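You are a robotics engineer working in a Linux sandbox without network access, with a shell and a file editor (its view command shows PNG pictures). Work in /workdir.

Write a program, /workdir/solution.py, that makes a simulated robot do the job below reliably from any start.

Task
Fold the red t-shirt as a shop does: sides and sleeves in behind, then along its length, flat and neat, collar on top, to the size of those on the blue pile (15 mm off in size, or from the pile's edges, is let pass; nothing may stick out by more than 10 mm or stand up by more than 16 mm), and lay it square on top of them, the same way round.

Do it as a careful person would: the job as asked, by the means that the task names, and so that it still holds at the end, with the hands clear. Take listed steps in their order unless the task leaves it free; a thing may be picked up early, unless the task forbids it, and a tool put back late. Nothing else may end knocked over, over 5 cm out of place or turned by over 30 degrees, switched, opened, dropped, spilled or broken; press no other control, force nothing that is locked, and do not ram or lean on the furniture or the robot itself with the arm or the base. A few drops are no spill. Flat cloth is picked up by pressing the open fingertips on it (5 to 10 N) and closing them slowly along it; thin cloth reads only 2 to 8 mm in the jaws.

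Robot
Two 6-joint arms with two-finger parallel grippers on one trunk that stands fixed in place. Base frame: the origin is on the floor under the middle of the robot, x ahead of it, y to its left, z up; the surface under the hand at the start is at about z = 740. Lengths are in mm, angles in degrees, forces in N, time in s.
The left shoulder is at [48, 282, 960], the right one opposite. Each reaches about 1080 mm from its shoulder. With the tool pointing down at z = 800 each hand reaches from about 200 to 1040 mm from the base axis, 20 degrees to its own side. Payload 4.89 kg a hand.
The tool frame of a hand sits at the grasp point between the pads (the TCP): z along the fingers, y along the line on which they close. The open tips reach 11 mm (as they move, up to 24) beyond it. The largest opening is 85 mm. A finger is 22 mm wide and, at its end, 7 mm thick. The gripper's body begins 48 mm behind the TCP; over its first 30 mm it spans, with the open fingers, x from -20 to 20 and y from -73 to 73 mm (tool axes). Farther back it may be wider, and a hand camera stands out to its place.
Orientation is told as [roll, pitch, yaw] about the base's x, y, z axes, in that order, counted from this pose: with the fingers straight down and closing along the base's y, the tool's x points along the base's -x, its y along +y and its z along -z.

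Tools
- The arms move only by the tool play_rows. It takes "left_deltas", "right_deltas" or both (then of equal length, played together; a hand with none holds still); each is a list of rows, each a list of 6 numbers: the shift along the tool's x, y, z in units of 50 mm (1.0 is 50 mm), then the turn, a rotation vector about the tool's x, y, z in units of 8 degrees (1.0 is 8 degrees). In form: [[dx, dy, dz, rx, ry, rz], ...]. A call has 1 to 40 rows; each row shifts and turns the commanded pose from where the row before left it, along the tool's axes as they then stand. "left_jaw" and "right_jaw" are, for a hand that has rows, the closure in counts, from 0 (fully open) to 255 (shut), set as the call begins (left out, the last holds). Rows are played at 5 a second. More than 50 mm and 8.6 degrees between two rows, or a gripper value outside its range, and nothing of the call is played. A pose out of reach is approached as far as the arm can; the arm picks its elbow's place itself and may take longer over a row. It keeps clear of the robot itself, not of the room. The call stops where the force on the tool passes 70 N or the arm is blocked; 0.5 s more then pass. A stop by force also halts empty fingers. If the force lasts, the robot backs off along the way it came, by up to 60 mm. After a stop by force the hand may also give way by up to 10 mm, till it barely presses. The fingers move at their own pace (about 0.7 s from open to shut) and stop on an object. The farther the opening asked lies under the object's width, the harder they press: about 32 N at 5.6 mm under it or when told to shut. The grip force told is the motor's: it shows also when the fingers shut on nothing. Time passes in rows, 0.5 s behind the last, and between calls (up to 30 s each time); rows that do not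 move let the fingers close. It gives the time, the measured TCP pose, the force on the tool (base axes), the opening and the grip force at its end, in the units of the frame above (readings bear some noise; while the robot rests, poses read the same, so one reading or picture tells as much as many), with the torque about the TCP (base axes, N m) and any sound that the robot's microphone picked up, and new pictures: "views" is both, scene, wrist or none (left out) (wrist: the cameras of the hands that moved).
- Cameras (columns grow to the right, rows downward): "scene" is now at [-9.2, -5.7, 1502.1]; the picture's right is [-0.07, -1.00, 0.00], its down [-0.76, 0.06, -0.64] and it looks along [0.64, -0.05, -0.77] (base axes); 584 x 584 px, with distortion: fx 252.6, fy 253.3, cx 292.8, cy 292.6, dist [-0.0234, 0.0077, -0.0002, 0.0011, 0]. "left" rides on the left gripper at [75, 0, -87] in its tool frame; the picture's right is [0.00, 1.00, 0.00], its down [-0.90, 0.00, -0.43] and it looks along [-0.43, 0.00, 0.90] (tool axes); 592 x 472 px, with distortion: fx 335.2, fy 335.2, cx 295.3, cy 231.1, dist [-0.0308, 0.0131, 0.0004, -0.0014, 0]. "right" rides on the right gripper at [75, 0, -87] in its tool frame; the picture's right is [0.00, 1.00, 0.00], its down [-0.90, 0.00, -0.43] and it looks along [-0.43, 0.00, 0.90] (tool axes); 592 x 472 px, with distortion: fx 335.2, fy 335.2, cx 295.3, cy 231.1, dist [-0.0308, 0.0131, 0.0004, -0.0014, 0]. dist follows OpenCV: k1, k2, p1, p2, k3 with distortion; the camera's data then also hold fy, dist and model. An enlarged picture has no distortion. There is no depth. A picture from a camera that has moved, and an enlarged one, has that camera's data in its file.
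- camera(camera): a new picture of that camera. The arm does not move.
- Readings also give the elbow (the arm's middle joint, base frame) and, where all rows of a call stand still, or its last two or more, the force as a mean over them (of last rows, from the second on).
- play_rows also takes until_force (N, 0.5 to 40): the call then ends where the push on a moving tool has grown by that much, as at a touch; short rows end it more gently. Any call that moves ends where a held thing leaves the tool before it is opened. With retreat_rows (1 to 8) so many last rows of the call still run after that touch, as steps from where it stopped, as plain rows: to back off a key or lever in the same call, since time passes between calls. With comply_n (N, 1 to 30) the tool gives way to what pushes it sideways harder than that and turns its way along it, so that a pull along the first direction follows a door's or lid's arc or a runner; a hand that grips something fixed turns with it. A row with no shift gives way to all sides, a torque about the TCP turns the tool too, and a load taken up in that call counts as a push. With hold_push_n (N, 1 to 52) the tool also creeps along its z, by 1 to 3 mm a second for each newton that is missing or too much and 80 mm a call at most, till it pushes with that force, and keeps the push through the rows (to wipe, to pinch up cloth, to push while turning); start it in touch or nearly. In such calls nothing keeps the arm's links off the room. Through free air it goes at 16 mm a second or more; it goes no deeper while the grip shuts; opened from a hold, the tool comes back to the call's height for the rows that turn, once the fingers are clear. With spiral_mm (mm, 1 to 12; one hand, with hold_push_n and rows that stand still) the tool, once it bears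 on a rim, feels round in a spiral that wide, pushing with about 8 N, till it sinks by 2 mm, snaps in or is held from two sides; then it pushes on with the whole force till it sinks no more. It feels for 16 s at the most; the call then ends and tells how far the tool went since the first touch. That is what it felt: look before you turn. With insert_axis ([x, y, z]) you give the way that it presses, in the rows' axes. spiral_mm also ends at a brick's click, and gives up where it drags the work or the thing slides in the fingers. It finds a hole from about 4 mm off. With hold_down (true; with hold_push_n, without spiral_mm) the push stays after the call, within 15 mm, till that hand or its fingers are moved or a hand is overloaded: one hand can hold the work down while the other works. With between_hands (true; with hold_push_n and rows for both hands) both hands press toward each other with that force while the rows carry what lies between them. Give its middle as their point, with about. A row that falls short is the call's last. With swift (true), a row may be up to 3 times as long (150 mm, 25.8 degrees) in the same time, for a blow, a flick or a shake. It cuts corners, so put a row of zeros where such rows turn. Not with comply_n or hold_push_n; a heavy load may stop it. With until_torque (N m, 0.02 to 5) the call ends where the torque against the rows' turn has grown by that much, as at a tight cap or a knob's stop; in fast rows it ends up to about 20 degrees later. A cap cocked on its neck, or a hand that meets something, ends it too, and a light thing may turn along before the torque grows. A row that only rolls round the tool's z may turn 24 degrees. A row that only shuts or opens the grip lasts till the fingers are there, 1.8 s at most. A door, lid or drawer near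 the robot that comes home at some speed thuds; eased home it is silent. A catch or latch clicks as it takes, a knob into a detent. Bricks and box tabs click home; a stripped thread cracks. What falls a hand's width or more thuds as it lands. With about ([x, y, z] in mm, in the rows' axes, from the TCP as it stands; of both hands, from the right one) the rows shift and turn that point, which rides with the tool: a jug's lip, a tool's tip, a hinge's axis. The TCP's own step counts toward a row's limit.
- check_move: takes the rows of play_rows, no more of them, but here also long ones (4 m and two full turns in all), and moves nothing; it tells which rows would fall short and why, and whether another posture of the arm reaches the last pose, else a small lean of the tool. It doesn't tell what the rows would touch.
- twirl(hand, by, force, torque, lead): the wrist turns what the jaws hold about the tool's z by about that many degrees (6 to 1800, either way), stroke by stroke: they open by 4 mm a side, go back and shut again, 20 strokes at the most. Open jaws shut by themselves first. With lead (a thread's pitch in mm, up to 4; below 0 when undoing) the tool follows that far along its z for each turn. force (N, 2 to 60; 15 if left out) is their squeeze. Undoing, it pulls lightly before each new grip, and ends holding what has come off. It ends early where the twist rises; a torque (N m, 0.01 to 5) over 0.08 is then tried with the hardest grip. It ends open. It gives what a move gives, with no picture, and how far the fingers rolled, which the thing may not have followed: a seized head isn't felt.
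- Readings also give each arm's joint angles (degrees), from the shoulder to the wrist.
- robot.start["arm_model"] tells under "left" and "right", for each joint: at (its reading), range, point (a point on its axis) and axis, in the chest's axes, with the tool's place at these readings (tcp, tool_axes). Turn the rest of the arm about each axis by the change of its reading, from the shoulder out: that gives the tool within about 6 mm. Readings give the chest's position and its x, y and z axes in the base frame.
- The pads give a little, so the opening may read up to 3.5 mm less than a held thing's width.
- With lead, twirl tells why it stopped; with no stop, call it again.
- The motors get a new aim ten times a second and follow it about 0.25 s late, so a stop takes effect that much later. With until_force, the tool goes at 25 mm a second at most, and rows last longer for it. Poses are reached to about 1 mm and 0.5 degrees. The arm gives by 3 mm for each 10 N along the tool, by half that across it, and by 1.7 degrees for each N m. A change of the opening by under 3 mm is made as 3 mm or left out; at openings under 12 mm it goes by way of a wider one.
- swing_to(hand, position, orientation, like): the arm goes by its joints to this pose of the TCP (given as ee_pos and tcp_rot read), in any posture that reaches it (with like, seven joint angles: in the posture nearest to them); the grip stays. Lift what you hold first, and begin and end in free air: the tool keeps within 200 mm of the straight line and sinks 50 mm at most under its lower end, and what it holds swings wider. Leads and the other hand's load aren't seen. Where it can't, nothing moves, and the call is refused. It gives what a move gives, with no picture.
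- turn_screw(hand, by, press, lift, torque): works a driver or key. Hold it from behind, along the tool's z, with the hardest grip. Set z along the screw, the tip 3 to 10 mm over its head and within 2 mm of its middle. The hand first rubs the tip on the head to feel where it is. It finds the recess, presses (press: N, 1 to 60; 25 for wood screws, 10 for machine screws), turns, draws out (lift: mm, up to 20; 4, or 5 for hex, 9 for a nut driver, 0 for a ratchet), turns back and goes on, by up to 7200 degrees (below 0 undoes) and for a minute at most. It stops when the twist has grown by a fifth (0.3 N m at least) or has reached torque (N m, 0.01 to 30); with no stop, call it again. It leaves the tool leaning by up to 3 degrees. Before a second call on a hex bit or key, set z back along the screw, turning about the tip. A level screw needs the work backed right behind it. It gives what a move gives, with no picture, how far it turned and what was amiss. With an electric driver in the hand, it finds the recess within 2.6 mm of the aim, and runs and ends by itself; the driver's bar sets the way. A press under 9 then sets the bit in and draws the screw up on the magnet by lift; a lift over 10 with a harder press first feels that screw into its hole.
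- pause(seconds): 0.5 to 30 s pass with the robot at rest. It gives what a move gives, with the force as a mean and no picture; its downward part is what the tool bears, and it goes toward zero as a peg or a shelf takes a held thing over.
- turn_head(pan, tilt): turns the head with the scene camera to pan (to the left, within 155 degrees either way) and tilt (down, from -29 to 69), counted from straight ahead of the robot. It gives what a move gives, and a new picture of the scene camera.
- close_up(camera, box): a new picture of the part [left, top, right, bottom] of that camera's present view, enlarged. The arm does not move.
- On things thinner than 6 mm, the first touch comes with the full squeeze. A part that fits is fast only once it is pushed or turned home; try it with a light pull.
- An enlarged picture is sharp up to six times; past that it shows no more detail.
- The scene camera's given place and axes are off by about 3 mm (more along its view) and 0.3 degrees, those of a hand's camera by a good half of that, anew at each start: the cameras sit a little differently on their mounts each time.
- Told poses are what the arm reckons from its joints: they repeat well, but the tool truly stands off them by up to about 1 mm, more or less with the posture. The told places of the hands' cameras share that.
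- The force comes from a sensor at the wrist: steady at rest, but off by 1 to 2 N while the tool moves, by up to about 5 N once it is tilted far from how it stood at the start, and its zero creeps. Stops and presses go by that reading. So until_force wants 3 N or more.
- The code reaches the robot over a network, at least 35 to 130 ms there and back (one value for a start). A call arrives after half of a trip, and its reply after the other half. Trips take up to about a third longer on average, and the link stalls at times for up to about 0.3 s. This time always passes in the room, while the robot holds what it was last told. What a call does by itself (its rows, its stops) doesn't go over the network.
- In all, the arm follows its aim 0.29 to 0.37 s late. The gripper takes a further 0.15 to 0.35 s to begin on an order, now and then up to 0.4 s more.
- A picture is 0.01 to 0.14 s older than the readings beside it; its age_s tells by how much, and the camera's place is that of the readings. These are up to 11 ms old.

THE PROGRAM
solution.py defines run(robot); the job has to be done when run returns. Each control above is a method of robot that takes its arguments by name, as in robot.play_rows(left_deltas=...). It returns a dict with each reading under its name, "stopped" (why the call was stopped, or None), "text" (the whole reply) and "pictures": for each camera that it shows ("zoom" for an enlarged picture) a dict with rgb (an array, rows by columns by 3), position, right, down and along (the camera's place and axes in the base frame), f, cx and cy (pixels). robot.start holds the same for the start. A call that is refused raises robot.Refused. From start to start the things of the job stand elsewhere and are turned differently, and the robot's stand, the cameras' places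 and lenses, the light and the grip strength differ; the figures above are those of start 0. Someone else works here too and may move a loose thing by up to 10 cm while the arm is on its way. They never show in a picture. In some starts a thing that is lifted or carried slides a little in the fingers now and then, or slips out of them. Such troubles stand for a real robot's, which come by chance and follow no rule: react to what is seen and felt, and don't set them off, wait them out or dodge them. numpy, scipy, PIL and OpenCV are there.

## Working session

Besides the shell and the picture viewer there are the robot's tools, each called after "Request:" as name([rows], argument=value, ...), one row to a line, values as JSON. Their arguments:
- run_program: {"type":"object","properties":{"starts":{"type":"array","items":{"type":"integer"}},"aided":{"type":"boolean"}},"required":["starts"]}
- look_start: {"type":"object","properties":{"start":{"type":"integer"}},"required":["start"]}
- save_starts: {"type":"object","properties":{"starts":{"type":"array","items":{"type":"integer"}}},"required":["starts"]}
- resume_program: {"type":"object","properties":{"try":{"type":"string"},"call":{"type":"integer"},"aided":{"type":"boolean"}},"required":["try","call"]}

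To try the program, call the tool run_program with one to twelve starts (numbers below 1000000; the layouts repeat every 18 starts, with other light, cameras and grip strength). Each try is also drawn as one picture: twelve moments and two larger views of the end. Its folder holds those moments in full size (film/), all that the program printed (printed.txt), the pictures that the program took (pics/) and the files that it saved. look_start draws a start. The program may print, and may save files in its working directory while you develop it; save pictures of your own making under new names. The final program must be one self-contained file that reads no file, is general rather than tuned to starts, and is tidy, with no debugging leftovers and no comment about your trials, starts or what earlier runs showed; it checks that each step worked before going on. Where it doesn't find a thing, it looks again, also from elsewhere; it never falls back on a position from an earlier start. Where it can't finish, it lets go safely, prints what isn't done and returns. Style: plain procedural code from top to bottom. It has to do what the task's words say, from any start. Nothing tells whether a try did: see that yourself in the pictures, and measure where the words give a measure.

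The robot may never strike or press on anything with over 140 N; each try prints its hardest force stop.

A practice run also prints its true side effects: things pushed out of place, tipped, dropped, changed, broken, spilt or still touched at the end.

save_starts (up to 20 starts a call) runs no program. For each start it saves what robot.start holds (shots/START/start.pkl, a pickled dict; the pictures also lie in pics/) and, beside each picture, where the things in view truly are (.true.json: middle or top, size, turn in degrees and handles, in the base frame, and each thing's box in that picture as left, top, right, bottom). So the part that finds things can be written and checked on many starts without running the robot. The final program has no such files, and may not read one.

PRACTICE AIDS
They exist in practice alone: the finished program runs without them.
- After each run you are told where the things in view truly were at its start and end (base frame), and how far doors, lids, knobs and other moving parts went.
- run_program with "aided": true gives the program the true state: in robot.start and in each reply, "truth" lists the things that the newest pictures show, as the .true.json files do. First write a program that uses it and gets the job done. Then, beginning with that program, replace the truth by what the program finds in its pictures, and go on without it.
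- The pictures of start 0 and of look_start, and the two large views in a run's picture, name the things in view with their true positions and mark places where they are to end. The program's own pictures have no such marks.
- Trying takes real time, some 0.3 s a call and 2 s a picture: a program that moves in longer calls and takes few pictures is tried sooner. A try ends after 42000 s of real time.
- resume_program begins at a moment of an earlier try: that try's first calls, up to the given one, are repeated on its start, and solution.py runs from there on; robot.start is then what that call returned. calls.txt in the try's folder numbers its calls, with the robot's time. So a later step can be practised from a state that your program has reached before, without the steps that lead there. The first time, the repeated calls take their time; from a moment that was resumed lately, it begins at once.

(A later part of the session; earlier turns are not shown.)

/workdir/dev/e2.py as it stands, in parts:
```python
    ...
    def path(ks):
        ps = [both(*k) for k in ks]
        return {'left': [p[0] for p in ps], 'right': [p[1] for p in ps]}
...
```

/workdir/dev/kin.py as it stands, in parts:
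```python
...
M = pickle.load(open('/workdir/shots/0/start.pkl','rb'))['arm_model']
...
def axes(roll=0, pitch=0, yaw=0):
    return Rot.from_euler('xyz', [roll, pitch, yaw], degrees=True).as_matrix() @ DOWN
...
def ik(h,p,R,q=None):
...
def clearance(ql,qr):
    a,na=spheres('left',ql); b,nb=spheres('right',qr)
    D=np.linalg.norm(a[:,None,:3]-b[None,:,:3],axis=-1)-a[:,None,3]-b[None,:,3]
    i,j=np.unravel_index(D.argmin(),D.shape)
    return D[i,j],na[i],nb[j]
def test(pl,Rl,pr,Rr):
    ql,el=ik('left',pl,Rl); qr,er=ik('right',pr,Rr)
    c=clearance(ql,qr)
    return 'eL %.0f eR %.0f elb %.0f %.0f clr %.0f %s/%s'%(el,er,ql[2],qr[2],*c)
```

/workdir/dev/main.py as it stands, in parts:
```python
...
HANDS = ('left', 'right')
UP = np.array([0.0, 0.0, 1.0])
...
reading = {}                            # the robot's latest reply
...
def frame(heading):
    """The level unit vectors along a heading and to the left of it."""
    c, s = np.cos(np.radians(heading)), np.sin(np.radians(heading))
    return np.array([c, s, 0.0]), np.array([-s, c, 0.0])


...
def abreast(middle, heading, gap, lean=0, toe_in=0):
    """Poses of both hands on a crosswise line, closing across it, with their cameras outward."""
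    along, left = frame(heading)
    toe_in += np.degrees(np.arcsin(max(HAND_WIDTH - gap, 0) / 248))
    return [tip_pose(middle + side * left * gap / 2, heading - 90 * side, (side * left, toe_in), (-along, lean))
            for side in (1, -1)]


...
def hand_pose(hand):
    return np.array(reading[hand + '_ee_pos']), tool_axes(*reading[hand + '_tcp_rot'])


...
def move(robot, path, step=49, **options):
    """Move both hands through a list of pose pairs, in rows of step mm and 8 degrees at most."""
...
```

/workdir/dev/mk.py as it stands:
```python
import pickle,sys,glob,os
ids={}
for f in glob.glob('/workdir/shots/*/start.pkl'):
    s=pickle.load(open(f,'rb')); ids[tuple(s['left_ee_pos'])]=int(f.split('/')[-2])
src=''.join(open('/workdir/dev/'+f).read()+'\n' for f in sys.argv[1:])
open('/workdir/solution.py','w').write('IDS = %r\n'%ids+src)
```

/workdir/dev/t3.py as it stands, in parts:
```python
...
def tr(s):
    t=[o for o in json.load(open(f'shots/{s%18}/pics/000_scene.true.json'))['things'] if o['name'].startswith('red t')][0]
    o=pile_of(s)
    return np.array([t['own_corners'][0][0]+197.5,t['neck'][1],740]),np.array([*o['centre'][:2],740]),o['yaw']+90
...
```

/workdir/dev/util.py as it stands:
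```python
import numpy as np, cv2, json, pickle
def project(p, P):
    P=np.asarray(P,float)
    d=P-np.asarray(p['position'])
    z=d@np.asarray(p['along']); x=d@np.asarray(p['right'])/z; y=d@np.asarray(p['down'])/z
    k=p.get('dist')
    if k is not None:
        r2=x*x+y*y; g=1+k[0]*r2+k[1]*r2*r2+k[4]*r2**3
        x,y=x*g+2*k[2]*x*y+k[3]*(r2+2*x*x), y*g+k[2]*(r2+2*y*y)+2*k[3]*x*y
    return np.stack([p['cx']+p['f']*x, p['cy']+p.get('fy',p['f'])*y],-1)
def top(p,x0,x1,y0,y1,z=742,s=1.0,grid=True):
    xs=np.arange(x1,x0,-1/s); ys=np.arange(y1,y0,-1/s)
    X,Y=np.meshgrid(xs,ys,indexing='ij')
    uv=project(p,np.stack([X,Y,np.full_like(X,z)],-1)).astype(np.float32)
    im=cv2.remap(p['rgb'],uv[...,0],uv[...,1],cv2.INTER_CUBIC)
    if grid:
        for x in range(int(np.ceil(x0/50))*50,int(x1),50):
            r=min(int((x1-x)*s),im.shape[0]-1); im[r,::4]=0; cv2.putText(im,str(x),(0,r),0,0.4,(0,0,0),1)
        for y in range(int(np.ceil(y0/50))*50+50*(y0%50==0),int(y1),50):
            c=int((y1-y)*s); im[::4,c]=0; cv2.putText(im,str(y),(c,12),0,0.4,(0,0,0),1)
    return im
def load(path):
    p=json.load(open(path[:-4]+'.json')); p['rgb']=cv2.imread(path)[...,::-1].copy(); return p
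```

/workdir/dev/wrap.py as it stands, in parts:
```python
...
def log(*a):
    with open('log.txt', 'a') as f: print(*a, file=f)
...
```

```bash
cd /workdir/dev; grep TRUTH ../runs/011_start124/log.txt | tail -4; cat fake.py; cat t3.py; cat hmap.py; cat ev.py
```

```text
TRUTH inspect2 {"name": "folded blue t-shirt", "centre": [505.0, -287.0, 750.0], "size": [180.0, 199.0, 20.0], "yaw": -96.0, "tilt": 0, "foot_top_z": [740.0, 760.0]}
TRUTH side2 {"name": "red t-shirt", "centre": [490.0, -295.0, 791.0], "corners": [[394.0, -368.0, 790.0], [579.0, -389.0, 788.0], [590.0, -217.0, 793.0], [415.0, -201.0, 794.0]], "top_z": 808.0, "own_corners": [[578.0, -273.0, 791.0], [565.0, -324.0, 788.0], [538.0, -280.0, 793.0], [525.0, -333.0, 797.0]], "lies_open": 0.3, "neck": [592.0, -304.0, 782.0]}
TRUTH side2 {"name": "folded blue t-shirt", "centre": [499.0, -293.0, 770.0], "size": [180.0, 199.0, 20.0], "yaw": -93.0, "tilt": 0, "foot_top_z": [760.0, 781.0]}
TRUTH side2 {"name": "folded blue t-shirt", "centre": [505.0, -287.0, 750.0], "size": [180.0, 199.0, 20.0], "yaw": -96.0, "tilt": 0, "foot_top_z": [740.0, 760.0]}
# synthetic dry run of solution.py: flat drawings of the things, reach and arm-to-arm clearance, no cloth
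import sys, os, pickle, json, numpy as np, cv2
sys.path.insert(0,'/workdir/dev')
from kin import *
from util import project
HALF=np.array([(0,0),(0,150),(230,150),(215,185),(306,231),(395,51),(387,30),(385,0)],float)
SHIRT=np.vstack([HALF,HALF[::-1]*[1,-1]])-[197.5,0]
def rr(L,W): return np.array([(-L/2,W/2),(L/2-22,W/2),(L/2,50),(L/2-8,0),(L/2,-50),(L/2-22,-W/2),(-L/2,-W/2)])
def put(poly,c,h,z):
    a=np.radians(h); return np.c_[poly@np.array([[np.cos(a),np.sin(a)],[-np.sin(a),np.cos(a)]])+c[:2],np.full(len(poly),z)]
class Fake:
    fake=True
    class Refused(Exception): pass
    def __init__(s,i,events):
        s.start=pickle.load(open(f'/workdir/shots/{i}/start.pkl','rb')); s.events=events
        th=json.load(open(f'/workdir/shots/{i}/pics/000_scene.true.json'))['things']
        t=[o for o in th if o['name'].startswith('red t')][0]; o=max((o for o in th if o['name'].startswith('folded blue')),key=lambda o:o['centre'][2])
        s.shirt=[np.array([t['own_corners'][0][0]+197.5,t['neck'][1]]),0]; s.pile=[np.array(o['centre'][:2],float),o['yaw']+90]
        s.red=put(SHIRT,*s.shirt,743); s.stage=0; s.held=False; s.miss=0
        s.r=dict(s.start); s.n=0; s.log=[]; s.rows=0
        s.p={h:np.array(s.r[h+'_ee_pos']) for h in ('left','right')}; s.R={h:axes(*s.r[h+'_tcp_rot']) for h in s.p}
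        s.q={h:ik(h,s.p[h],s.R[h])[0] for h in s.p}
    def pic(s,c):
        p=dict(s.start['pictures'][c]); p['dist']=np.zeros(5)
        if c!='scene':
            R=s.R[c]; p.update(position=s.p[c]+R@[75,0,-87],right=R@[0,1,0],down=R@[-.903,0,-.43],along=R@[-.43,0,.903])
        im=np.full(p['rgb'].shape,(200,168,130),np.uint8)
        for P,col in ((put(rr(191,168) if c!='scene' else rr(198,179),*s.pile,772 if c!='scene' else 765),(90,150,215)),(s.red,(220,120,120))):
            if P is None: continue
            P=np.vstack([a+(b-a)*np.linspace(0,1,30)[:,None] for a,b in zip(P,np.roll(P,-1,0))]); P=P[(P-p['position'])@p['along']>15]
            if len(P)>2: cv2.fillPoly(im,[(project(p,P)*16).astype(np.int32)],col,cv2.LINE_AA,4)
        p['rgb']=im; return p
    def tick(s):
        s.n+=1
        e=s.events.get(s.n)
        if e and e[0]=='pile': s.pile=[s.pile[0]+e[1:3],s.pile[1]+e[3]]
        if e and e[0]=='shirt': s.red=s.red+[e[1],e[2],0]
        if e and e[0]=='miss': s.miss=1
        if e and e[0]=='slip': s.r['left_opening']=0.
    def camera(s,camera): s.tick(); return {'pictures':{camera:s.pic(camera)},'stopped':None}
    def turn_head(s,**k): return s.camera('scene')
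    def tips(s): return {h:s.p[h]+24*s.R[h][:,2] for h in s.p}
    def play_rows(s,**k):
        s.tick(); n=len(k['left_deltas']); worst=[0,999,'']; s.rows+=n+2.5; stop=None
        assert n<=40; json.dumps(k)
        for i in range(n):
            mv=False
            for h in s.p:
                r=np.array(k[h+'_deltas'][i]); assert np.linalg.norm(r[:3])<=1.0001 and np.linalg.norm(r[3:])<=1.07
                if np.abs(r).max()<1e-6: continue
                mv=True
                s.p[h]=s.p[h]+s.R[h]@r[:3]*50; s.R[h]=s.R[h]@Rot.from_rotvec(np.radians(r[3:]*8)).as_matrix()
                s.q[h],e=ik(h,s.p[h],s.R[h],s.q[h]); worst[0]=max(worst[0],e)
            if mv:
                c=clearance(s.q['left'],s.q['right'])
                if c[0]<worst[1]: worst[1:]=c[0],c[1]+'/'+c[2]
            t=s.tips()['right']
            if 'until_force' in k and t[2]<782 and np.abs(t[:2]-s.pile[0]).max()<90: stop='force'; break
        if worst[0]>1 or worst[1]<10: s.log.append('call %d err %.0f clr %.0f %s'%(s.n,*worst))
        s.r=dict(s.r,stopped=stop,time=s.rows/5); t=s.tips(); mid=(t['left']+t['right'])/2
        if 'left_jaw' in k:
            if k['left_jaw']==255 and not s.held:
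                o=0 if s.miss else (4,7.5)[s.stage]; s.held=not s.miss; s.miss=0
                for h in s.p: s.r[h+'_opening']=o
            elif k['left_jaw']<255:
                for h in s.p: s.r[h+'_opening']=85*(1-k['left_jaw']/255)
                if s.held and s.stage==0:
                    d=np.array([np.cos(np.radians(65)),np.sin(np.radians(65))]); s.red=put(rr(395,176),mid[:2]+d*12-np.array([-d[1],d[0]])*78,65,746); s.stage=1
                elif s.held:
                    d=t['left']-t['right']; h=np.degrees(np.arctan2(d[1],d[0]))-90; s.red=put(rr(200,178),mid[:2]+np.array([np.cos(np.radians(h)),np.sin(np.radians(h))])*72,h,796)
                s.held=False
        if s.held and s.stage==0 and mid[2]>820:
            d=np.array([np.cos(np.radians(65)),np.sin(np.radians(65))]); s.red=put(rr(370,160),mid[:2]-d*2+np.array([-d[1],d[0]])*78,65,743)
        if s.held and s.stage==1 and mid[2]>900: s.red=None
        for h in s.p:
            s.r[h+'_ee_pos']=[float(x) for x in s.p[h].round(1)]; s.r[h+'_tcp_rot']=[float(x) for x in Rot.from_matrix(s.R[h]@DOWN).as_euler('xyz',degrees=True).round(2)]
        s.r['pictures']={c:s.pic(c) for c in {'wrist':['left','right'],'both':['left','right','scene'],'scene':['scene'],None:[]}[k.get('views')]}
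        return s.r
if __name__=='__main__':
    events=eval(os.environ.get('EV','{}')); os.makedirs('/tmp/fake',exist_ok=True); os.chdir('/tmp/fake')
    for i in map(int,sys.argv[1:]):
        if os.path.exists('log.txt'): os.remove('log.txt')
        g={}; exec(open('/workdir/solution.py').read(),g); f=Fake(i,events); g['run'](f)
        print(i,'calls',f.n,'time %.0f'%(f.rows/5),f.log)
import sys,glob,json,pickle; sys.path.insert(0,'dev')
from util import *
from final_top import pile_of,rect
from ev import truth,dirs
g={}; exec(open('dev/main.py').read(),g); globals().update({k:v for k,v in g.items() if k[0]!='_'})
def ld(f):
    p=load(f); return {k:(np.array(v) if isinstance(v,list) else v) for k,v in p.items()}
def pics(d,tag,cams=HANDS): reading['pictures']={h:ld(f'{d}/my_{tag}_{h}.png') for h in cams}
def tr(s):
    t=[o for o in json.load(open(f'shots/{s%18}/pics/000_scene.true.json'))['things'] if o['name'].startswith('red t')][0]
    o=pile_of(s)
    return np.array([t['own_corners'][0][0]+197.5,t['neck'][1],740]),np.array([*o['centre'][:2],740]),o['yaw']+90
def show(b,C,h): return 'None' if b is None else '%5.1f %5.1f %5.1f L%5.1f W%5.1f'%(*in_frame(b.centre,C,h),b.heading-h,b.length,b.width)
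if __name__=='__main__':
  E=[]
  for f in sorted(glob.glob('shots/*/start.pkl'),key=lambda f:int(f.split('/')[1])):
    s=int(f.split('/')[1]); reading.update(pickle.load(open(f,'rb'))); C,P,psi=tr(s)
    a,b=scene_box('red'),scene_box('blue')
    if a is None or b is None: print(s,a,b); continue
    E.append([*(a.centre-C)[:2],a.heading,a.length,a.width,*(b.centre-P)[:2],b.heading-psi,b.length,b.width])
  print(np.min(E,0).round(1),np.max(E,0).round(1),sep='\n')
  for d in dirs('005'):
    s=int(d.split('start')[1]); C,P,psi=tr(s)
    pics(d,'hover1'); sh=fit_box(hand_outline('red',743),0,(.02,.5)); u,v=in_frame(sh.points,C,0)
    pics(d,'survey'); b=fit_box(hand_outline('blue',772,['right']),0,(.25,.8))
    pics(d,'flap'); W=C+[-47.5,72,0]; uu,vv=in_frame(hand_outline('red',743,['right']),W,65); e=vv[(uu+12>-171-5)&(vv+90>-40)]+90
    pics(d,'strip'); st=fit_box(hand_outline('red',746),65,(.05,.8))
    pics(d,'top'); a,c=in_frame(hand_outline('red',796,['right']),P,psi)
    print(s,'shirt',show(sh,C,0),'sh %.1f reach %.1f'%(u[abs(v-90)<3].max()+197.5,v.max()),'| pile',show(b,P,psi),'| e %d %.1f'%(len(e),np.percentile(e,85)),'| strip',show(st,W,65),'| top',np.round([a.min(),a.max(),c.min(),c.max()]))
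# hmap.py run tagA tagB : dense height maps above the pile's top
from t3 import *
def tex(p,s1,s2):
    g=np.log(p['rgb'].astype(np.float32)+10)@np.float32([.3,.4,.3])
    return cv2.GaussianBlur(g,(0,0),s1)-cv2.GaussianBlur(g,(0,0),s2)
def hmap(ps,P,psi,zs,win=6,R=115):
    A,B=frame(psi); a,b=np.mgrid[R:-R:-1.,R:-R:-1.]; Q=P*[1,1,0]+a[...,None]*A+b[...,None]*B
    T=[tex(p,.6,3) for p in ps]; S=[]; G=lambda x:cv2.GaussianBlur(x,(0,0),win)
    for z in zs:
        w=[]
        for p,t in zip(ps,T):
            uv=project(p,Q+UP*z).astype(np.float32); w.append(cv2.remap(t,uv[...,0],uv[...,1],cv2.INTER_LINEAR))
        S.append(np.mean([G(w[0]*x)/np.sqrt(G(w[0]**2)*G(x**2)+1e-14) for x in w[1:]],0))
    S=np.array(S); return zs[S.argmax(0)],S.max(0)
if __name__=='__main__':
  run=sys.argv[1]; ims=[]
  for d in dirs(run):
    s=int(d.split('start')[1]); C,P,psi=tr(s)
    try: ps=[ld(f'{d}/my_{t}.png') for t in sys.argv[2:]]
    except FileNotFoundError: continue
    z,c=hmap(ps,P,psi,np.arange(772,825,1.)); t=truth(d,'inspect1')
    im=cv2.applyColorMap(np.clip((z-781)*255/40,0,255).astype(np.uint8),cv2.COLORMAP_JET); im[c<.3]=0
    im=cv2.resize(im,None,fx=1.5,fy=1.5,interpolation=cv2.INTER_NEAREST)
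    cv2.rectangle(im,(int(25*1.5),int(15.5*1.5)),(int(205*1.5),int(214.5*1.5)),(255,255,255),1)
    k=np.zeros_like(z,bool); k[25:205,35:195]=1; k&=c>.3
    cv2.putText(im,'%d top %d med %.0f'%(s,t['top_z']-781,np.median(z[k])-781),(3,16),0,0.55,(255,255,255),2); ims.append(im)
  while len(ims)%4: ims.append(ims[0]*0)
  out=np.vstack([np.hstack(ims[i:i+4]) for i in range(0,len(ims),4)])
  bar=cv2.applyColorMap(np.tile(np.linspace(0,255,out.shape[1]).astype(np.uint8),(20,1)),cv2.COLORMAP_JET)
  for h in range(0,40,5): cv2.putText(bar,str(h),(h*out.shape[1]//40,15),0,.5,(255,255,255),2)
  cv2.imwrite('dev/t.png',np.vstack([out,bar]))
# ev.py run tag cam z : top-down pictures in the true pile frame
import sys,glob,json,os; sys.path.insert(0,'dev')
from util import *
from final_top import rect,pile_of
def truth(d,tag,name='red'):
    o=None
    for l in open(d+'/log.txt'):
        if l.startswith('TRUTH '+tag+' '):
            t=json.loads(l.split(' ',2)[2])
            if t['name'].startswith(name): o=t
    return o
def dirs(run): return sorted(glob.glob(f'runs/{run}_start*'),key=lambda d:int(d.split('start')[1]))
if __name__=='__main__':
    run,tag,z=sys.argv[1],sys.argv[2],float(sys.argv[3]); ims=[]; S=1.7
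    for d in dirs(run):
        s=int(d.split('start')[1]); o=pile_of(s)
        if not os.path.exists(f'{d}/my_{tag}.png'): continue
        p=load(f'{d}/my_{tag}.png')
        im=rect(p,o['centre'],np.radians(o['yaw']+90),-125,125,-125,125,z,S)
        for m,c in ((0,(0,0,0)),(10,(255,255,255))):
            cv2.rectangle(im,(int((125-90-m)*S),int((125-99.5-m)*S)),(int((125+90+m)*S),int((125+99.5+m)*S)),c,1)
        t=truth(d,tag.rsplit('_',1)[0])
        cv2.putText(im,str(s)+(' top %d'%(t['top_z']-781) if t else ''),(3,18),0,0.6,(0,0,0),2); ims.append(im)
    while len(ims)%4: ims.append(ims[0]*0)
    cv2.imwrite('dev/t.png',np.vstack([np.hstack(ims[i:i+4]) for i in range(0,len(ims),4)])[...,::-1])
```

```bash
cd /workdir; python3 dev/prof.py 011; cat runs/011_start135/printed.txt | cut -c1-400; python3 dev/ev.py 011 inspect1_right 799; cp dev/t.png dev/t1.png; python3 dev/ev.py 011 inspect2_right 796
```

```text
124 (1,0,16)                   strip 175 174 173 174 175 | packet 172 170 174 175 | box -102  98  -91  86 W177 | hem 184>178 top 20>31
125 (0,25,16)                  strip 172 171 175 176 179 | packet 170 171 180 185 | box  -95 103  -93  96 W188 | hem 184>185 top 20>33
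126 (0,0,12)                   strip 174 174 180 181 184 | packet 174 176 187 190 | box -100 101  -92  99 W191 | hem 185>191 top 19>32
127 (1,0,16)                   strip 178 179 179 179 181 | packet 175 177 187 190 | box  -98 100  -95  97 W193 | hem 188>190 top 21>34
128 (1,25,12)                  strip 177 177 180 180 180 | packet 175 173 184 193 | box  -95 106  -99  96 W196 | hem 185>202 top 21>31
129 (1,25,16)                  strip 173 172 174 174 176 | packet 169 172 180 188 | box -105  98 -105  86 W191 | hem 184>189 top 20>34
130 (0,0,16)                   strip 172 171 170 171 172 | packet 169 171 180 187 | box  -97 103  -98  91 W189 | hem 183>184 top 20>31
131 (1,0,12)                   strip 182 182 179 178 178 | packet 177 178 187 191 | box -106  99  -94  99 W193 | hem 189>204 top 21>33
132 (0,25,12)                  strip 176 174 176 175 177 | packet 173 175 185 190 | box  -96 103  -99  93 W193 | hem 186>196 top 20>34
133 (0,0,16)                   strip 173 173 176 177 179 | packet 172 174 181 183 | box  -99 102 -101  86 W187 | hem 182>179 top 21>33
134 (1,25,16)                  strip 168 169 174 174 175 | packet 172 171 181 184 | box  -97 107  -99  89 W188 | hem 179>183 top 21>32
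135 (0,25,16) incomplete
Not done: the shirt does not lie folded square on the pile, as the left hand fell short of its goal
```

View /workdir/dev/t1.png

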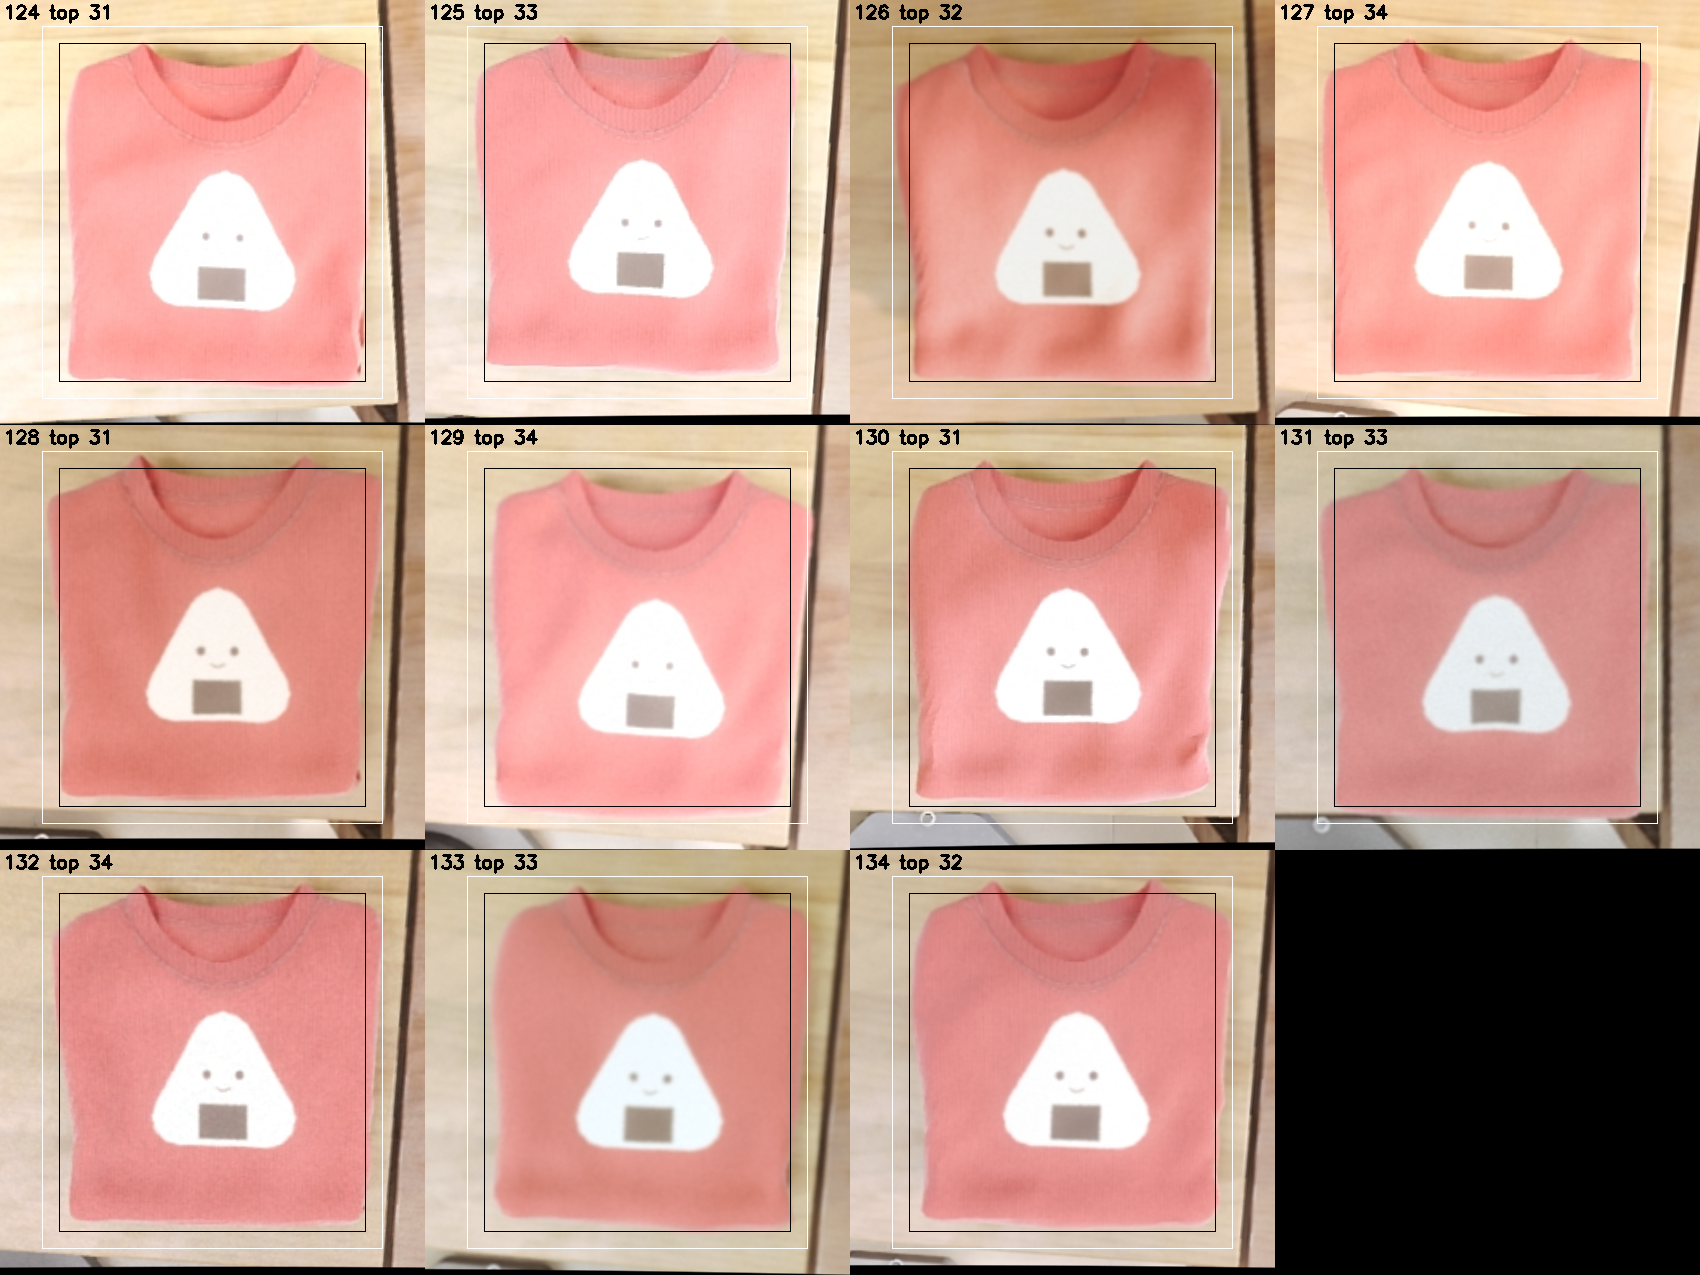

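View /workdir/dev/t.png

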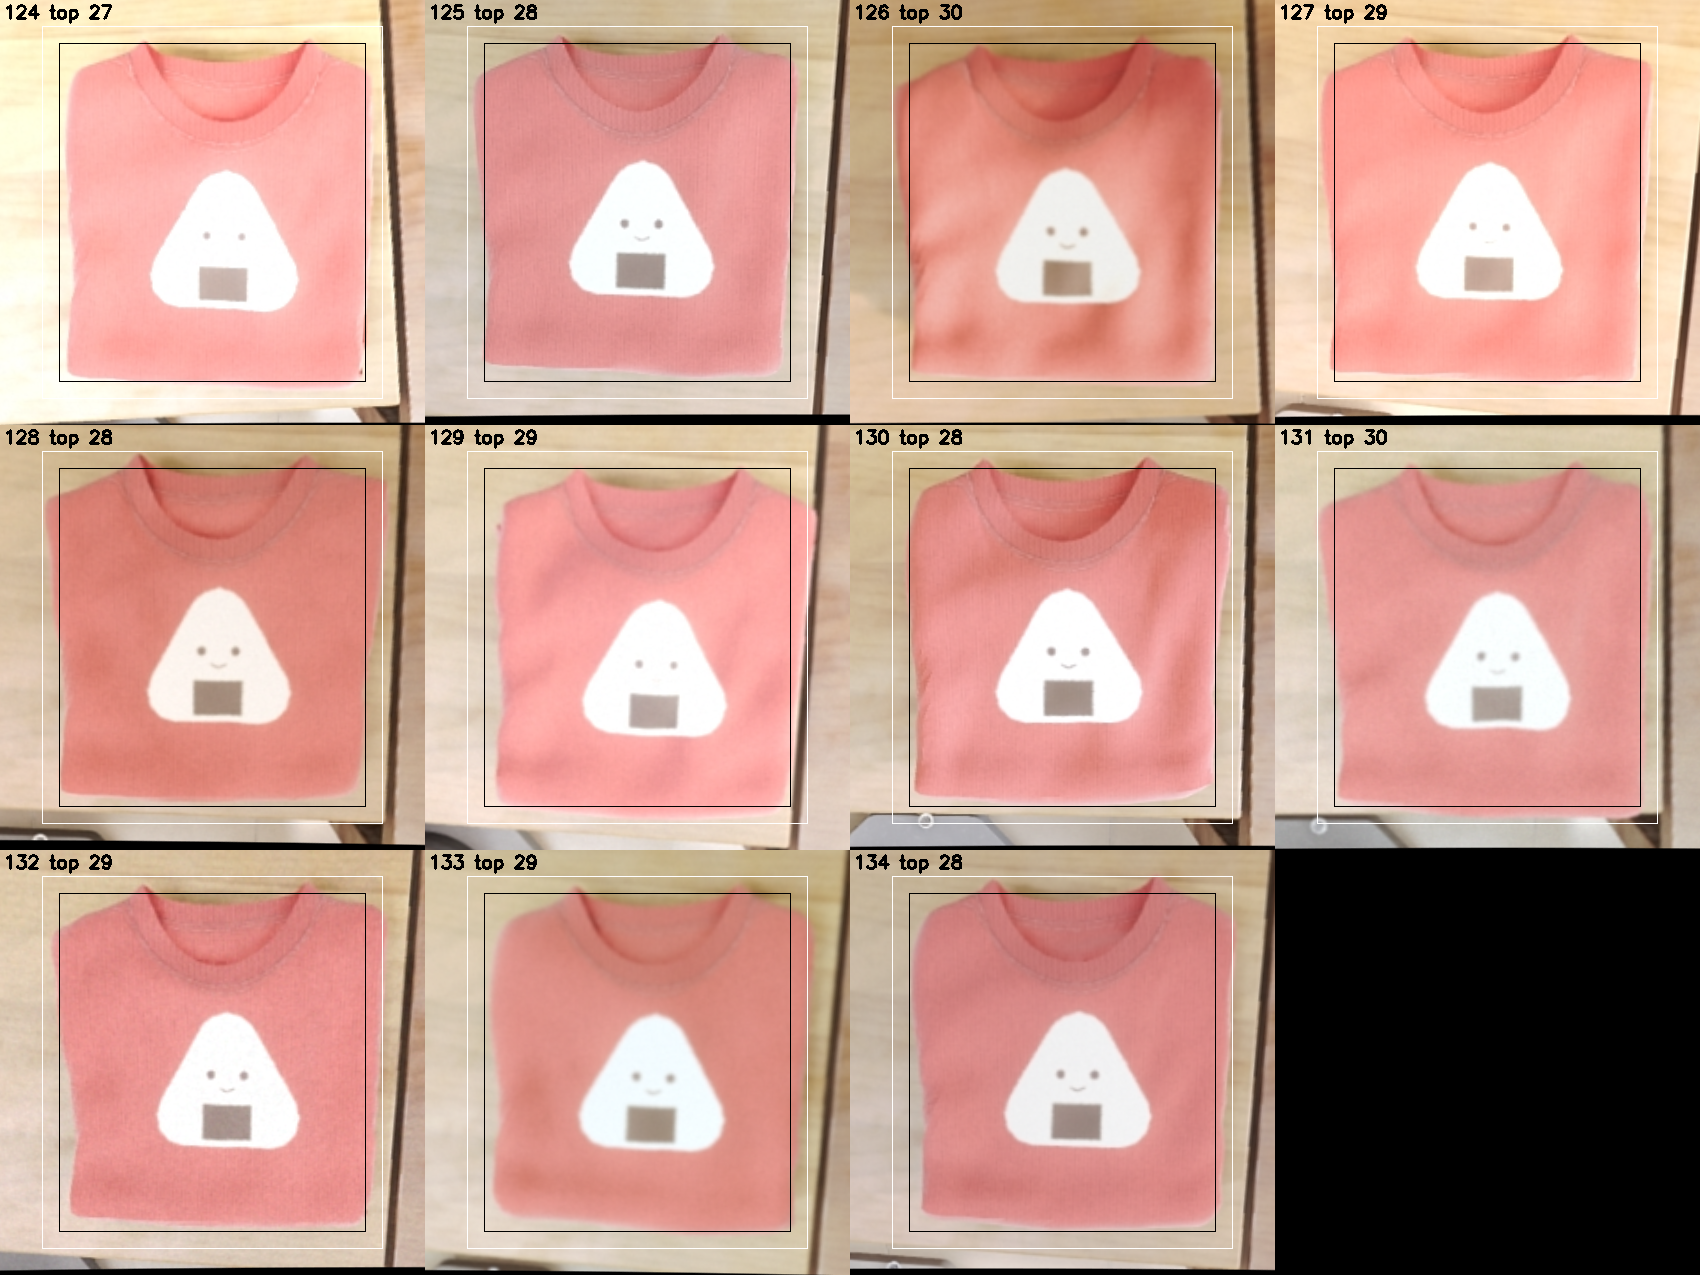

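```bash
cd /workdir; tail -8 runs/011_start135/calls.txt | cut -c1-1200; echo; grep foldontopile runs/011_start130/log.txt | cut -c1-220; grep foldontopile runs/011_start135/log.txt | cut -c1-220; cat dev/kin.py
```

```text
22 48.2 s play_rows
23 54.9 s play_rows
24 54.9 s camera
25 58.8 s play_rows
26 60.3 s play_rows
27 61.3 s play_rows
28 62.8 s play_rows
29 64.3 s play_rows

foldontopile   t=50.2 real=1508 stop=None l [646.6, -172.1, 981.3] [26.0, -17.3, -96.6] F[2.2, -1.0, 0.1] o6.4 | r [648.7, -294.0, 981.2] [-26.3, -16.7, 99.6] F[-0.3, 2.5, 0.3] o8.4
foldontopile   t=53.9 real=1708 stop=None l [453.1, -181.7, 817.9] [20.5, -2.9, -89.9] F[1.5, 0.4, 1.4] o6.4 | r [455.4, -291.7, 820.3] [-19.9, -3.2, 92.1] F[0.6, 0.5, 0.7] o8.4
foldontopile   t=55.5 real=1781 stop=None l [453.1, -181.7, 818.0] [20.5, -2.8, -89.9] F[0.7, 0.4, 0.2] o26.3 | r [455.5, -291.7, 820.4] [-19.9, -3.2, 92.1] F[0.2, 0.0, 0.7] o26.3
foldontopile   t=57.0 real=1831 stop=None l [416.9, -184.3, 829.5] [7.8, -3.0, -89.2] F[0.6, 0.1, 0.2] o26.3 | r [419.2, -293.3, 829.6] [-8.0, -2.9, 92.0] F[0.2, 0.0, 0.0] o26.3
foldontopile   t=58.5 real=1842 stop=None l [495.2, -181.7, 955.4] [-0.2, -2.8, -88.5] F[0.9, 0.8, 0.3] o26.3 | r [496.5, -291.7, 954.8] [0.0, -3.1, 91.3] F[0.0, 0.3, -0.5] o26.3
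foldontopile   t=54.9 real=1588 stop=None l [640.3, -297.6, 980.2] [25.9, -16.1, -105.3] F[0.2, -0.2, 0.6] o7.2 | r [625.1, -420.9, 981.9] [-26.2, -16.0, 90.2] F[-1.4, -0.6, -0.7] o7.2
foldontopile   t=58.8 real=1801 stop=None l [424.3, -273.4, 818.9] [20.2, -1.8, -98.5] F[0.8, 0.3, 1.1] o7.2 | r [410.0, -386.9, 821.4] [-19.9, -2.3, 83.2] F[-0.7, -1.2, 0.3] o7.2
foldontopile   t=60.3 real=1860 stop=None l [424.3, -273.5, 818.9] [20.2, -1.8, -98.5] F[0.2, 0.2, 1.1] o26.4 | r [410.1, -386.9, 821.3] [-19.9, -2.3, 83.2] F[-0.8, -1.5, 0.6] o26.0
foldontopile   t=61.3 real=1893 stop=None l [419.7, -273.1, 827.9] [20.2, -1.8, -98.0] F[0.3, 0.1, 0.3] o26.4 | r [408.2, -386.4, 824.4] [-19.9, -2.3, 83.2] F[-0.6, -1.8, 0.0] o26.0
import numpy as np, pickle
from scipy.spatial.transform import Rotation as Rot
M = pickle.load(open('/workdir/shots/0/start.pkl','rb'))['arm_model']
CH = np.array([0,0,960.])
DOWN = np.diag([-1., 1., -1.])
def axes(roll=0, pitch=0, yaw=0):
    return Rot.from_euler('xyz', [roll, pitch, yaw], degrees=True).as_matrix() @ DOWN
J=[0,1,3,4,5,6]
def fk(h,q):
    m=M[h]; R=np.eye(3); t=np.zeros(3); pts=[]; axs=[]
    for j,a in zip(J,q):
        p=np.array(m['point'][j]); ax=np.array(m['axis'][j]); ax=ax/np.linalg.norm(ax)
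        pts.append(R@p+t+CH); axs.append(R@ax)
        Rj=Rot.from_rotvec(ax*np.radians(a-m['at'][j])).as_matrix()
        t=R@(p-Rj@p)+t; R=R@Rj
    return R@np.array(m['tcp'])+t+CH, R@np.array(m['tool_axes']).T, np.array(pts), np.array(axs)
def ik(h,p,R,q=None):
    q=np.array([M[h]['at'][j] for j in J]) if q is None else np.array(q,float)
    lo=np.array([M[h]['range'][j][0] for j in J]); hi=np.array([M[h]['range'][j][1] for j in J])
    for it in range(120):
        P,Q,pts,axs=fk(h,q)
        e=np.r_[np.asarray(p)-P,300*Rot.from_matrix(R@Q.T).as_rotvec()]
        n=np.linalg.norm(e)
        if n<0.3: break
        if n>80: e*=80/n
        Jm=np.r_[np.cross(axs,P-pts).T,300*axs.T]
        q=np.clip(q+np.degrees(Jm.T@np.linalg.solve(Jm@Jm.T+100*np.eye(6),e)),lo,hi)
    return q,n
def spheres(h,q):
    P,Q,pts,axs=fk(h,q); out=[]
    def cap(a,b,r,nm):
        for f in np.linspace(0,1,max(2,int(np.linalg.norm(b-a)/15))): out.append((*(a+(b-a)*f),r)); names.append(nm)
    names=[]
    u=lambda v:v/np.linalg.norm(v)
    inw=u(pts[4]-pts[3])
    cap(pts[1],pts[2]+inw*131,62,'upper'); cap(pts[2]-inw*10,pts[2]+inw*160,62,'elbow')
    cap(pts[2],pts[3],45,'fore'); cap(pts[3]-inw*25,pts[4],45,'w1')
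    cap(pts[4]-u(pts[5]-pts[4])*25,pts[5],45,'w2'); z=Q[:,2]; x=Q[:,0]; y=Q[:,1]
    cap(pts[5]-z*25,P-z*95,43,'w3'); cap(P-z*95,P+z*10,14,'fing')
    cap(P-z*65-y*45,P-z*65+y*45,22,'link')
    cap(P-z*95+x*78,P-z*110+x*30,18,'cam'); cap(P-z*120-x*34,P-z*100-x*34,20,'box')
    return np.array(out),names
def clearance(ql,qr):
    a,na=spheres('left',ql); b,nb=spheres('right',qr)
    D=np.linalg.norm(a[:,None,:3]-b[None,:,:3],axis=-1)-a[:,None,3]-b[None,:,3]
    i,j=np.unravel_index(D.argmin(),D.shape)
    return D[i,j],na[i],nb[j]
def test(pl,Rl,pr,Rr):
    ql,el=ik('left',pl,Rl); qr,er=ik('right',pr,Rr)
    c=clearance(ql,qr)
    return 'eL %.0f eR %.0f elb %.0f %.0f clr %.0f %s/%s'%(el,er,ql[2],qr[2],*c)
```

```bash
cd /workdir; grep foldontopile runs/010_start135/log.txt | cut -c1-220; grep variant runs/010_start135/log.txt; grep foldontopile runs/009_start117/log.txt | cut -c1-220; grep variant runs/009_start117/log.txt; cat > dev/t20.py <<'E'
from t3 import *
import kin
for s in range(18):
    C,P,psi=tr(s); A,B=frame(psi); ne=P-A*99.5+UP*41; out=[]
    for gap in (104,112):
      for a,h,l,toe in ((210,156,25,18),(84,80,22,12.6),(38,32,20,3.6),(26,16,20,0),(23,25,20,0),(-15,25,8,0),(-15,65,8,0)):
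        (pl,Rl),(pr,Rr)=abreast(ne+A*a+UP*h,psi,gap,l,toe)
        ql,el=kin.ik('left',pl,Rl); qr,er=kin.ik('right',pr,Rr); c=kin.clearance(ql,qr)
        out.append('%.0f%s'%(c[0],'!' if max(el,er)>1 else ''))
      out.append(c[1]+'/'+c[2]+' |')
    print(s,P[:2],psi,' '.join(out))
E
python3 dev/t20.py; python3 - <<'E'
import sys; sys.path.insert(0,'/workdir/dev')
import kin, numpy as np
for l,lr,r,rr in (([424.3,-273.5,818.9],[20.2,-1.8,-98.5],[410.1,-386.9,821.3],[-19.9,-2.3,83.2]),([419.7,-273.1,827.9],[20.2,-1.8,-98.0],[408.2,-386.4,824.4],[-19.9,-2.3,83.2])):
    print(kin.test(l,kin.axes(*lr),r,kin.axes(*rr)), kin.ik('left',l,kin.axes(*lr))[0].round(), kin.ik('right',r,kin.axes(*rr))[0].round())
print(kin.M['left']['range'])
E
```

```text
foldontopile   t=88.1 real=2145 stop=None l [616.1, -292.2, 978.9] [26.6, -20.0, -107.4] F[-0.7, -2.0, -0.1] o6.8 | r [599.6, -419.2, 979.6] [-26.5, -19.8, 92.1] F[-1.7, 1.4, -0.1] o7.2
foldontopile   t=91.9 real=2242 stop=None l [426.4, -274.2, 818.5] [20.2, -1.9, -98.5] F[1.3, 0.4, 1.0] o6.8 | r [410.6, -386.5, 819.1] [-20.0, -2.0, 83.2] F[0.3, -2.1, 1.0] o7.2
foldontopile   t=93.2 real=2288 stop=None l [426.3, -274.2, 818.5] [20.2, -1.9, -98.5] F[0.5, 0.6, 0.5] o25.6 | r [410.6, -386.4, 819.2] [-20.0, -1.9, 83.0] F[-0.2, -2.1, 0.8] o26.4
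foldontopile   t=94.7 real=2325 stop=None l [387.2, -268.7, 828.8] [7.9, -2.5, -98.0] F[0.4, 0.5, 0.4] o25.6 | r [372.5, -379.7, 830.1] [-8.1, -2.3, 82.5] F[0.4, -0.6, 0.4] o26.0
foldontopile   t=96.3 real=2332 stop=None l [465.6, -279.6, 955.7] [0.1, -2.0, -97.8] F[0.2, 0.1, -0.1] o25.6 | r [450.1, -391.6, 954.9] [0.0, -2.2, 82.3] F[0.9, -0.2, 0.9] o26.0
variant 135 (D,((50,70,130,150),-4),62,32,20)
foldontopile   t=50.5 real=1397 stop=None l [616.8, -294.0, 987.5] [26.7, -20.8, -107.2] F[0.4, -0.6, -1.7] o6.8 | r [599.4, -417.6, 986.7] [-27.1, -20.8, 92.8] F[0.8, 0.2, -0.5] o6.4
foldontopile   t=54.2 real=1553 stop=None l [418.4, -275.1, 819.3] [20.2, -3.0, -98.6] F[0.7, -0.6, 0.6] o6.8 | r [408.7, -385.8, 827.4] [-19.8, -4.3, 84.0] F[0.8, -0.2, 0.4] o6.4
foldontopile   t=55.5 real=1597 stop=None l [418.2, -275.0, 819.3] [20.2, -3.0, -98.6] F[0.4, -0.2, -0.4] o26.0 | r [408.9, -385.6, 827.5] [-19.8, -4.3, 84.1] F[0.4, -0.4, 0.4] o26.4
foldontopile   t=57.2 real=1630 stop=None l [464.9, -282.0, 954.8] [0.0, -3.1, -97.6] F[0.0, -0.1, -0.4] o26.0 | r [449.8, -391.4, 955.3] [0.1, -3.1, 82.5] F[-0.1, 0.1, 0.4] o26.4
variant 117 (0.7, 48, 32, 20, 0)
0 [ 504. -330.] -2.0 86 68 28 12 12 12 12 box/box | 92 68 28 12 12 12 12 box/box |
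1 [ 599. -222.] 6.0 86 68 28 12 12 12 12 box/box | 92 68 28 12 12 12 12 box/box |
2 [ 588. -289.] 2.0 86 68 28 12 12 12 12 box/box | 92 68 28 12 12 12 12 box/box |
3 [ 497. -349.] 4.0 86 68 28 12 12 12 12 box/box | 92 68 28 12 12 12 12 box/box |
4 [ 536. -236.] 1.0 86 68 28 12 12 12 12 box/box | 92 68 28 12 12 12 12 box/box |
5 [ 531. -291.] 0.0 86 68 28 12 12 12 12 box/box | 92 68 28 12 12 12 12 box/box |
6 [ 554. -337.] 4.0 86 68 28 12 12 12 12 box/box | 92 68 28 12 12 12 12 box/box |
7 [ 605. -235.] 5.0 86 68 28 12 12 12 12 box/box | 92 68 28 12 12 12 12 box/box |
8 [ 599. -283.] 4.0 86 68 28 12 12 12 12 box/box | 92 68 28 12 12 12 12 box/box |
9 [ 498. -340.] -8.0 86 68 28 12 12 12 12 box/box | 92 68 28 12 12 12 12 box/box |
10 [ 547. -323.] 2.0 86 68 28 12 12 12 12 box/box | 92 68 28 12 12 12 12 box/box |
11 [ 550. -176.] 7.0 86 68 28 12 12 12 12 box/box | 92 68 28 12 12 12 12 box/box |
12 [ 508. -332.] 2.0 86 68 28 12 12 12 12 box/box | 92 68 28 12 12 12 12 box/box |
13 [ 498. -295.] 6.0 86 68 28 12 12 12 12 box/box | 92 68 28 12 12 12 12 box/box |
14 [ 546. -233.] 1.0 86 68 28 12 12 12 12 box/box | 92 68 28 12 12 12 12 box/box |
15 [ 495. -287.] -10.0 86 68 28 12 12 12 12 box/box | 92 68 28 12 12 12 12 box/box |
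16 [ 500. -292.] -3.0 86 68 28 12 12 12 12 box/box | 92 68 28 12 12 12 12 box/box |
17 [ 613. -231.] 4.0 86 68 28 12 12 12 12 box/box | 92 68 28 12 12 12 12 box/box |
eL 0 eR 0 elb 80 159 clr 14 box/box [ 57.  46.  80. 142. 104. -43.] [ -23.    1.  159.  179.   83. -104.]
eL 0 eR 0 elb 80 159 clr 14 box/box [ 57.  45.  80. 141. 104. -42.] [ -23.   -1.  159.  177.   83. -104.]
[[-170.0, 170.0], [-95.0, 112.0], [0.0, 0.0], [2.0, 164.0], [-66.0, 273.0], [-170.0, 170.0], [-175.0, 175.0]]
```

```bash
cd /workdir; cat > dev/v12.py <<'E'
def rows_for(path):
    poses, rows = [hand_pose(h) for h in HANDS], [[], []]
    for goals in path:
        for deltas, pose, goal in zip(rows, poses, goals):
            deltas.append(np.r_[pose[1].T @ (goal[0] - pose[0]) / 50, np.degrees(Rotation.from_matrix(pose[1].T @ goal[1]).as_rotvec()) / 8].tolist())
        poses = goals
    return rows
def run(robot):
    reading.update(robot.start)
    P = np.array([498, -340, 740.]); psi = -8; A, B = frame(psi)
    move(robot, [abreast(np.array([600, -100, 1000.]), 0, 300), abreast(P + A * 120 + UP * 220, psi, 110, 25, 18)], opening=26)
    log(reading['text'])
    for (x, y, psi) in ((498, -340, -8), (497, -349, 4), (495, -287, -10), (500, -292, -3), (504, -330, -2), (480, -330, 0)):
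        A, B = frame(psi); ne = np.array([x, y, 781.]) - A * 99.5
        for lean in (24, 20, 16, 12):
            r = rows_for([abreast(ne + A * a + UP * h, psi, 108, l, t) for a, h, l, t in ((84, 80, lean + 2, 12), (38, 32, lean, 4), (26, 16, lean, 0), (23, 25, lean, 0), (4, 25, (lean + 8) / 2, 0), (-15, 25, 8, 0), (-15, 65, 8, 0))])
            log(x, y, psi, lean, robot.check_move(left_deltas=r[0], right_deltas=r[1])['text'])
    psi = -8; A, B = frame(psi); ne = np.array([498, -340, 781.]) - A * 99.5
    for a, h, l, t in ((84, 80, 22, 12), (38, 32, 20, 4), (26, 16, 20, 0), (23, 25, 20, 0), (-15, 25, 8, 0), (-15, 65, 8, 0)):
        try: move(robot, [abreast(ne + A * a + UP * h, psi, 108, l, t)], 25)
        except Trouble as e: log(e)
        log(a, h, l, reading['text'])
E
python3 dev/mk.py main.py wrap.py v12.py
```

```text
(no output)
```

Request:
run_program(starts=[135], aided=true)

```text
start 135: the program ran to its end; ended at 15 s after 31 calls; force stops 0; side effects: none; picture: runs/012_start135/film.png
truly, at the start (base frame, mm): red t-shirt middle [615.0, -65.0, 742.0], its own corners (two of the hem, then the upper outer ends) [[410.0, 86.0, 742.0], [410.0, -216.0, 743.0], [716.0, -295.0, 743.0], [716.0, 165.0, 743.0]], the middle of its top edge [795.0, -65.0, 742.0], 100% lying open; folded blue t-shirt middle [498.0, -340.0, 770.0], turned -98.0 degrees; folded blue t-shirt middle [504.0, -335.0, 750.0], turned -100.0 degrees; pink napkin middle [517.0, 370.0, 746.0], its own corners [[403.0, 461.0, 744.0], [416.0, 217.0, 753.0], [519.0, 444.0, 745.0], [652.0, 476.0, 744.0]], 66% lying open; yellow knob middle [582.0, -535.0, 755.0], turned -90.0 degrees; pink knob middle [520.0, -535.0, 755.0], turned -90.0 degrees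; green knob middle [644.0, -535.0, 755.0], turned -90.0 degrees; thumb nut middle [715.0, -535.0, 749.0], turned -90.0 degrees; napkin tray middle [800.0, 380.0, 749.0], turned -90.0 degrees; thumb nut middle [777.0, -535.0, 749.0], turned -90.0 degrees; heart ring middle [525.0, -645.0, 758.0], turned -78.0 degrees
truly, at the end (base frame, mm): red t-shirt middle [615.0, -65.0, 742.0], its own corners (two of the hem, then the upper outer ends) [[410.0, 86.0, 742.0], [410.0, -216.0, 743.0], [716.0, -295.0, 743.0], [716.0, 165.0, 743.0]], the middle of its top edge [795.0, -65.0, 742.0], 100% lying open; folded blue t-shirt middle [498.0, -340.0, 770.0], turned -98.0 degrees; folded blue t-shirt middle [504.0, -335.0, 750.0], turned -100.0 degrees; green knob middle [644.0, -535.0, 755.0], turned -90.0 degrees; triangle ring middle [529.0, -731.0, 758.0], turned -99.0 degrees
```

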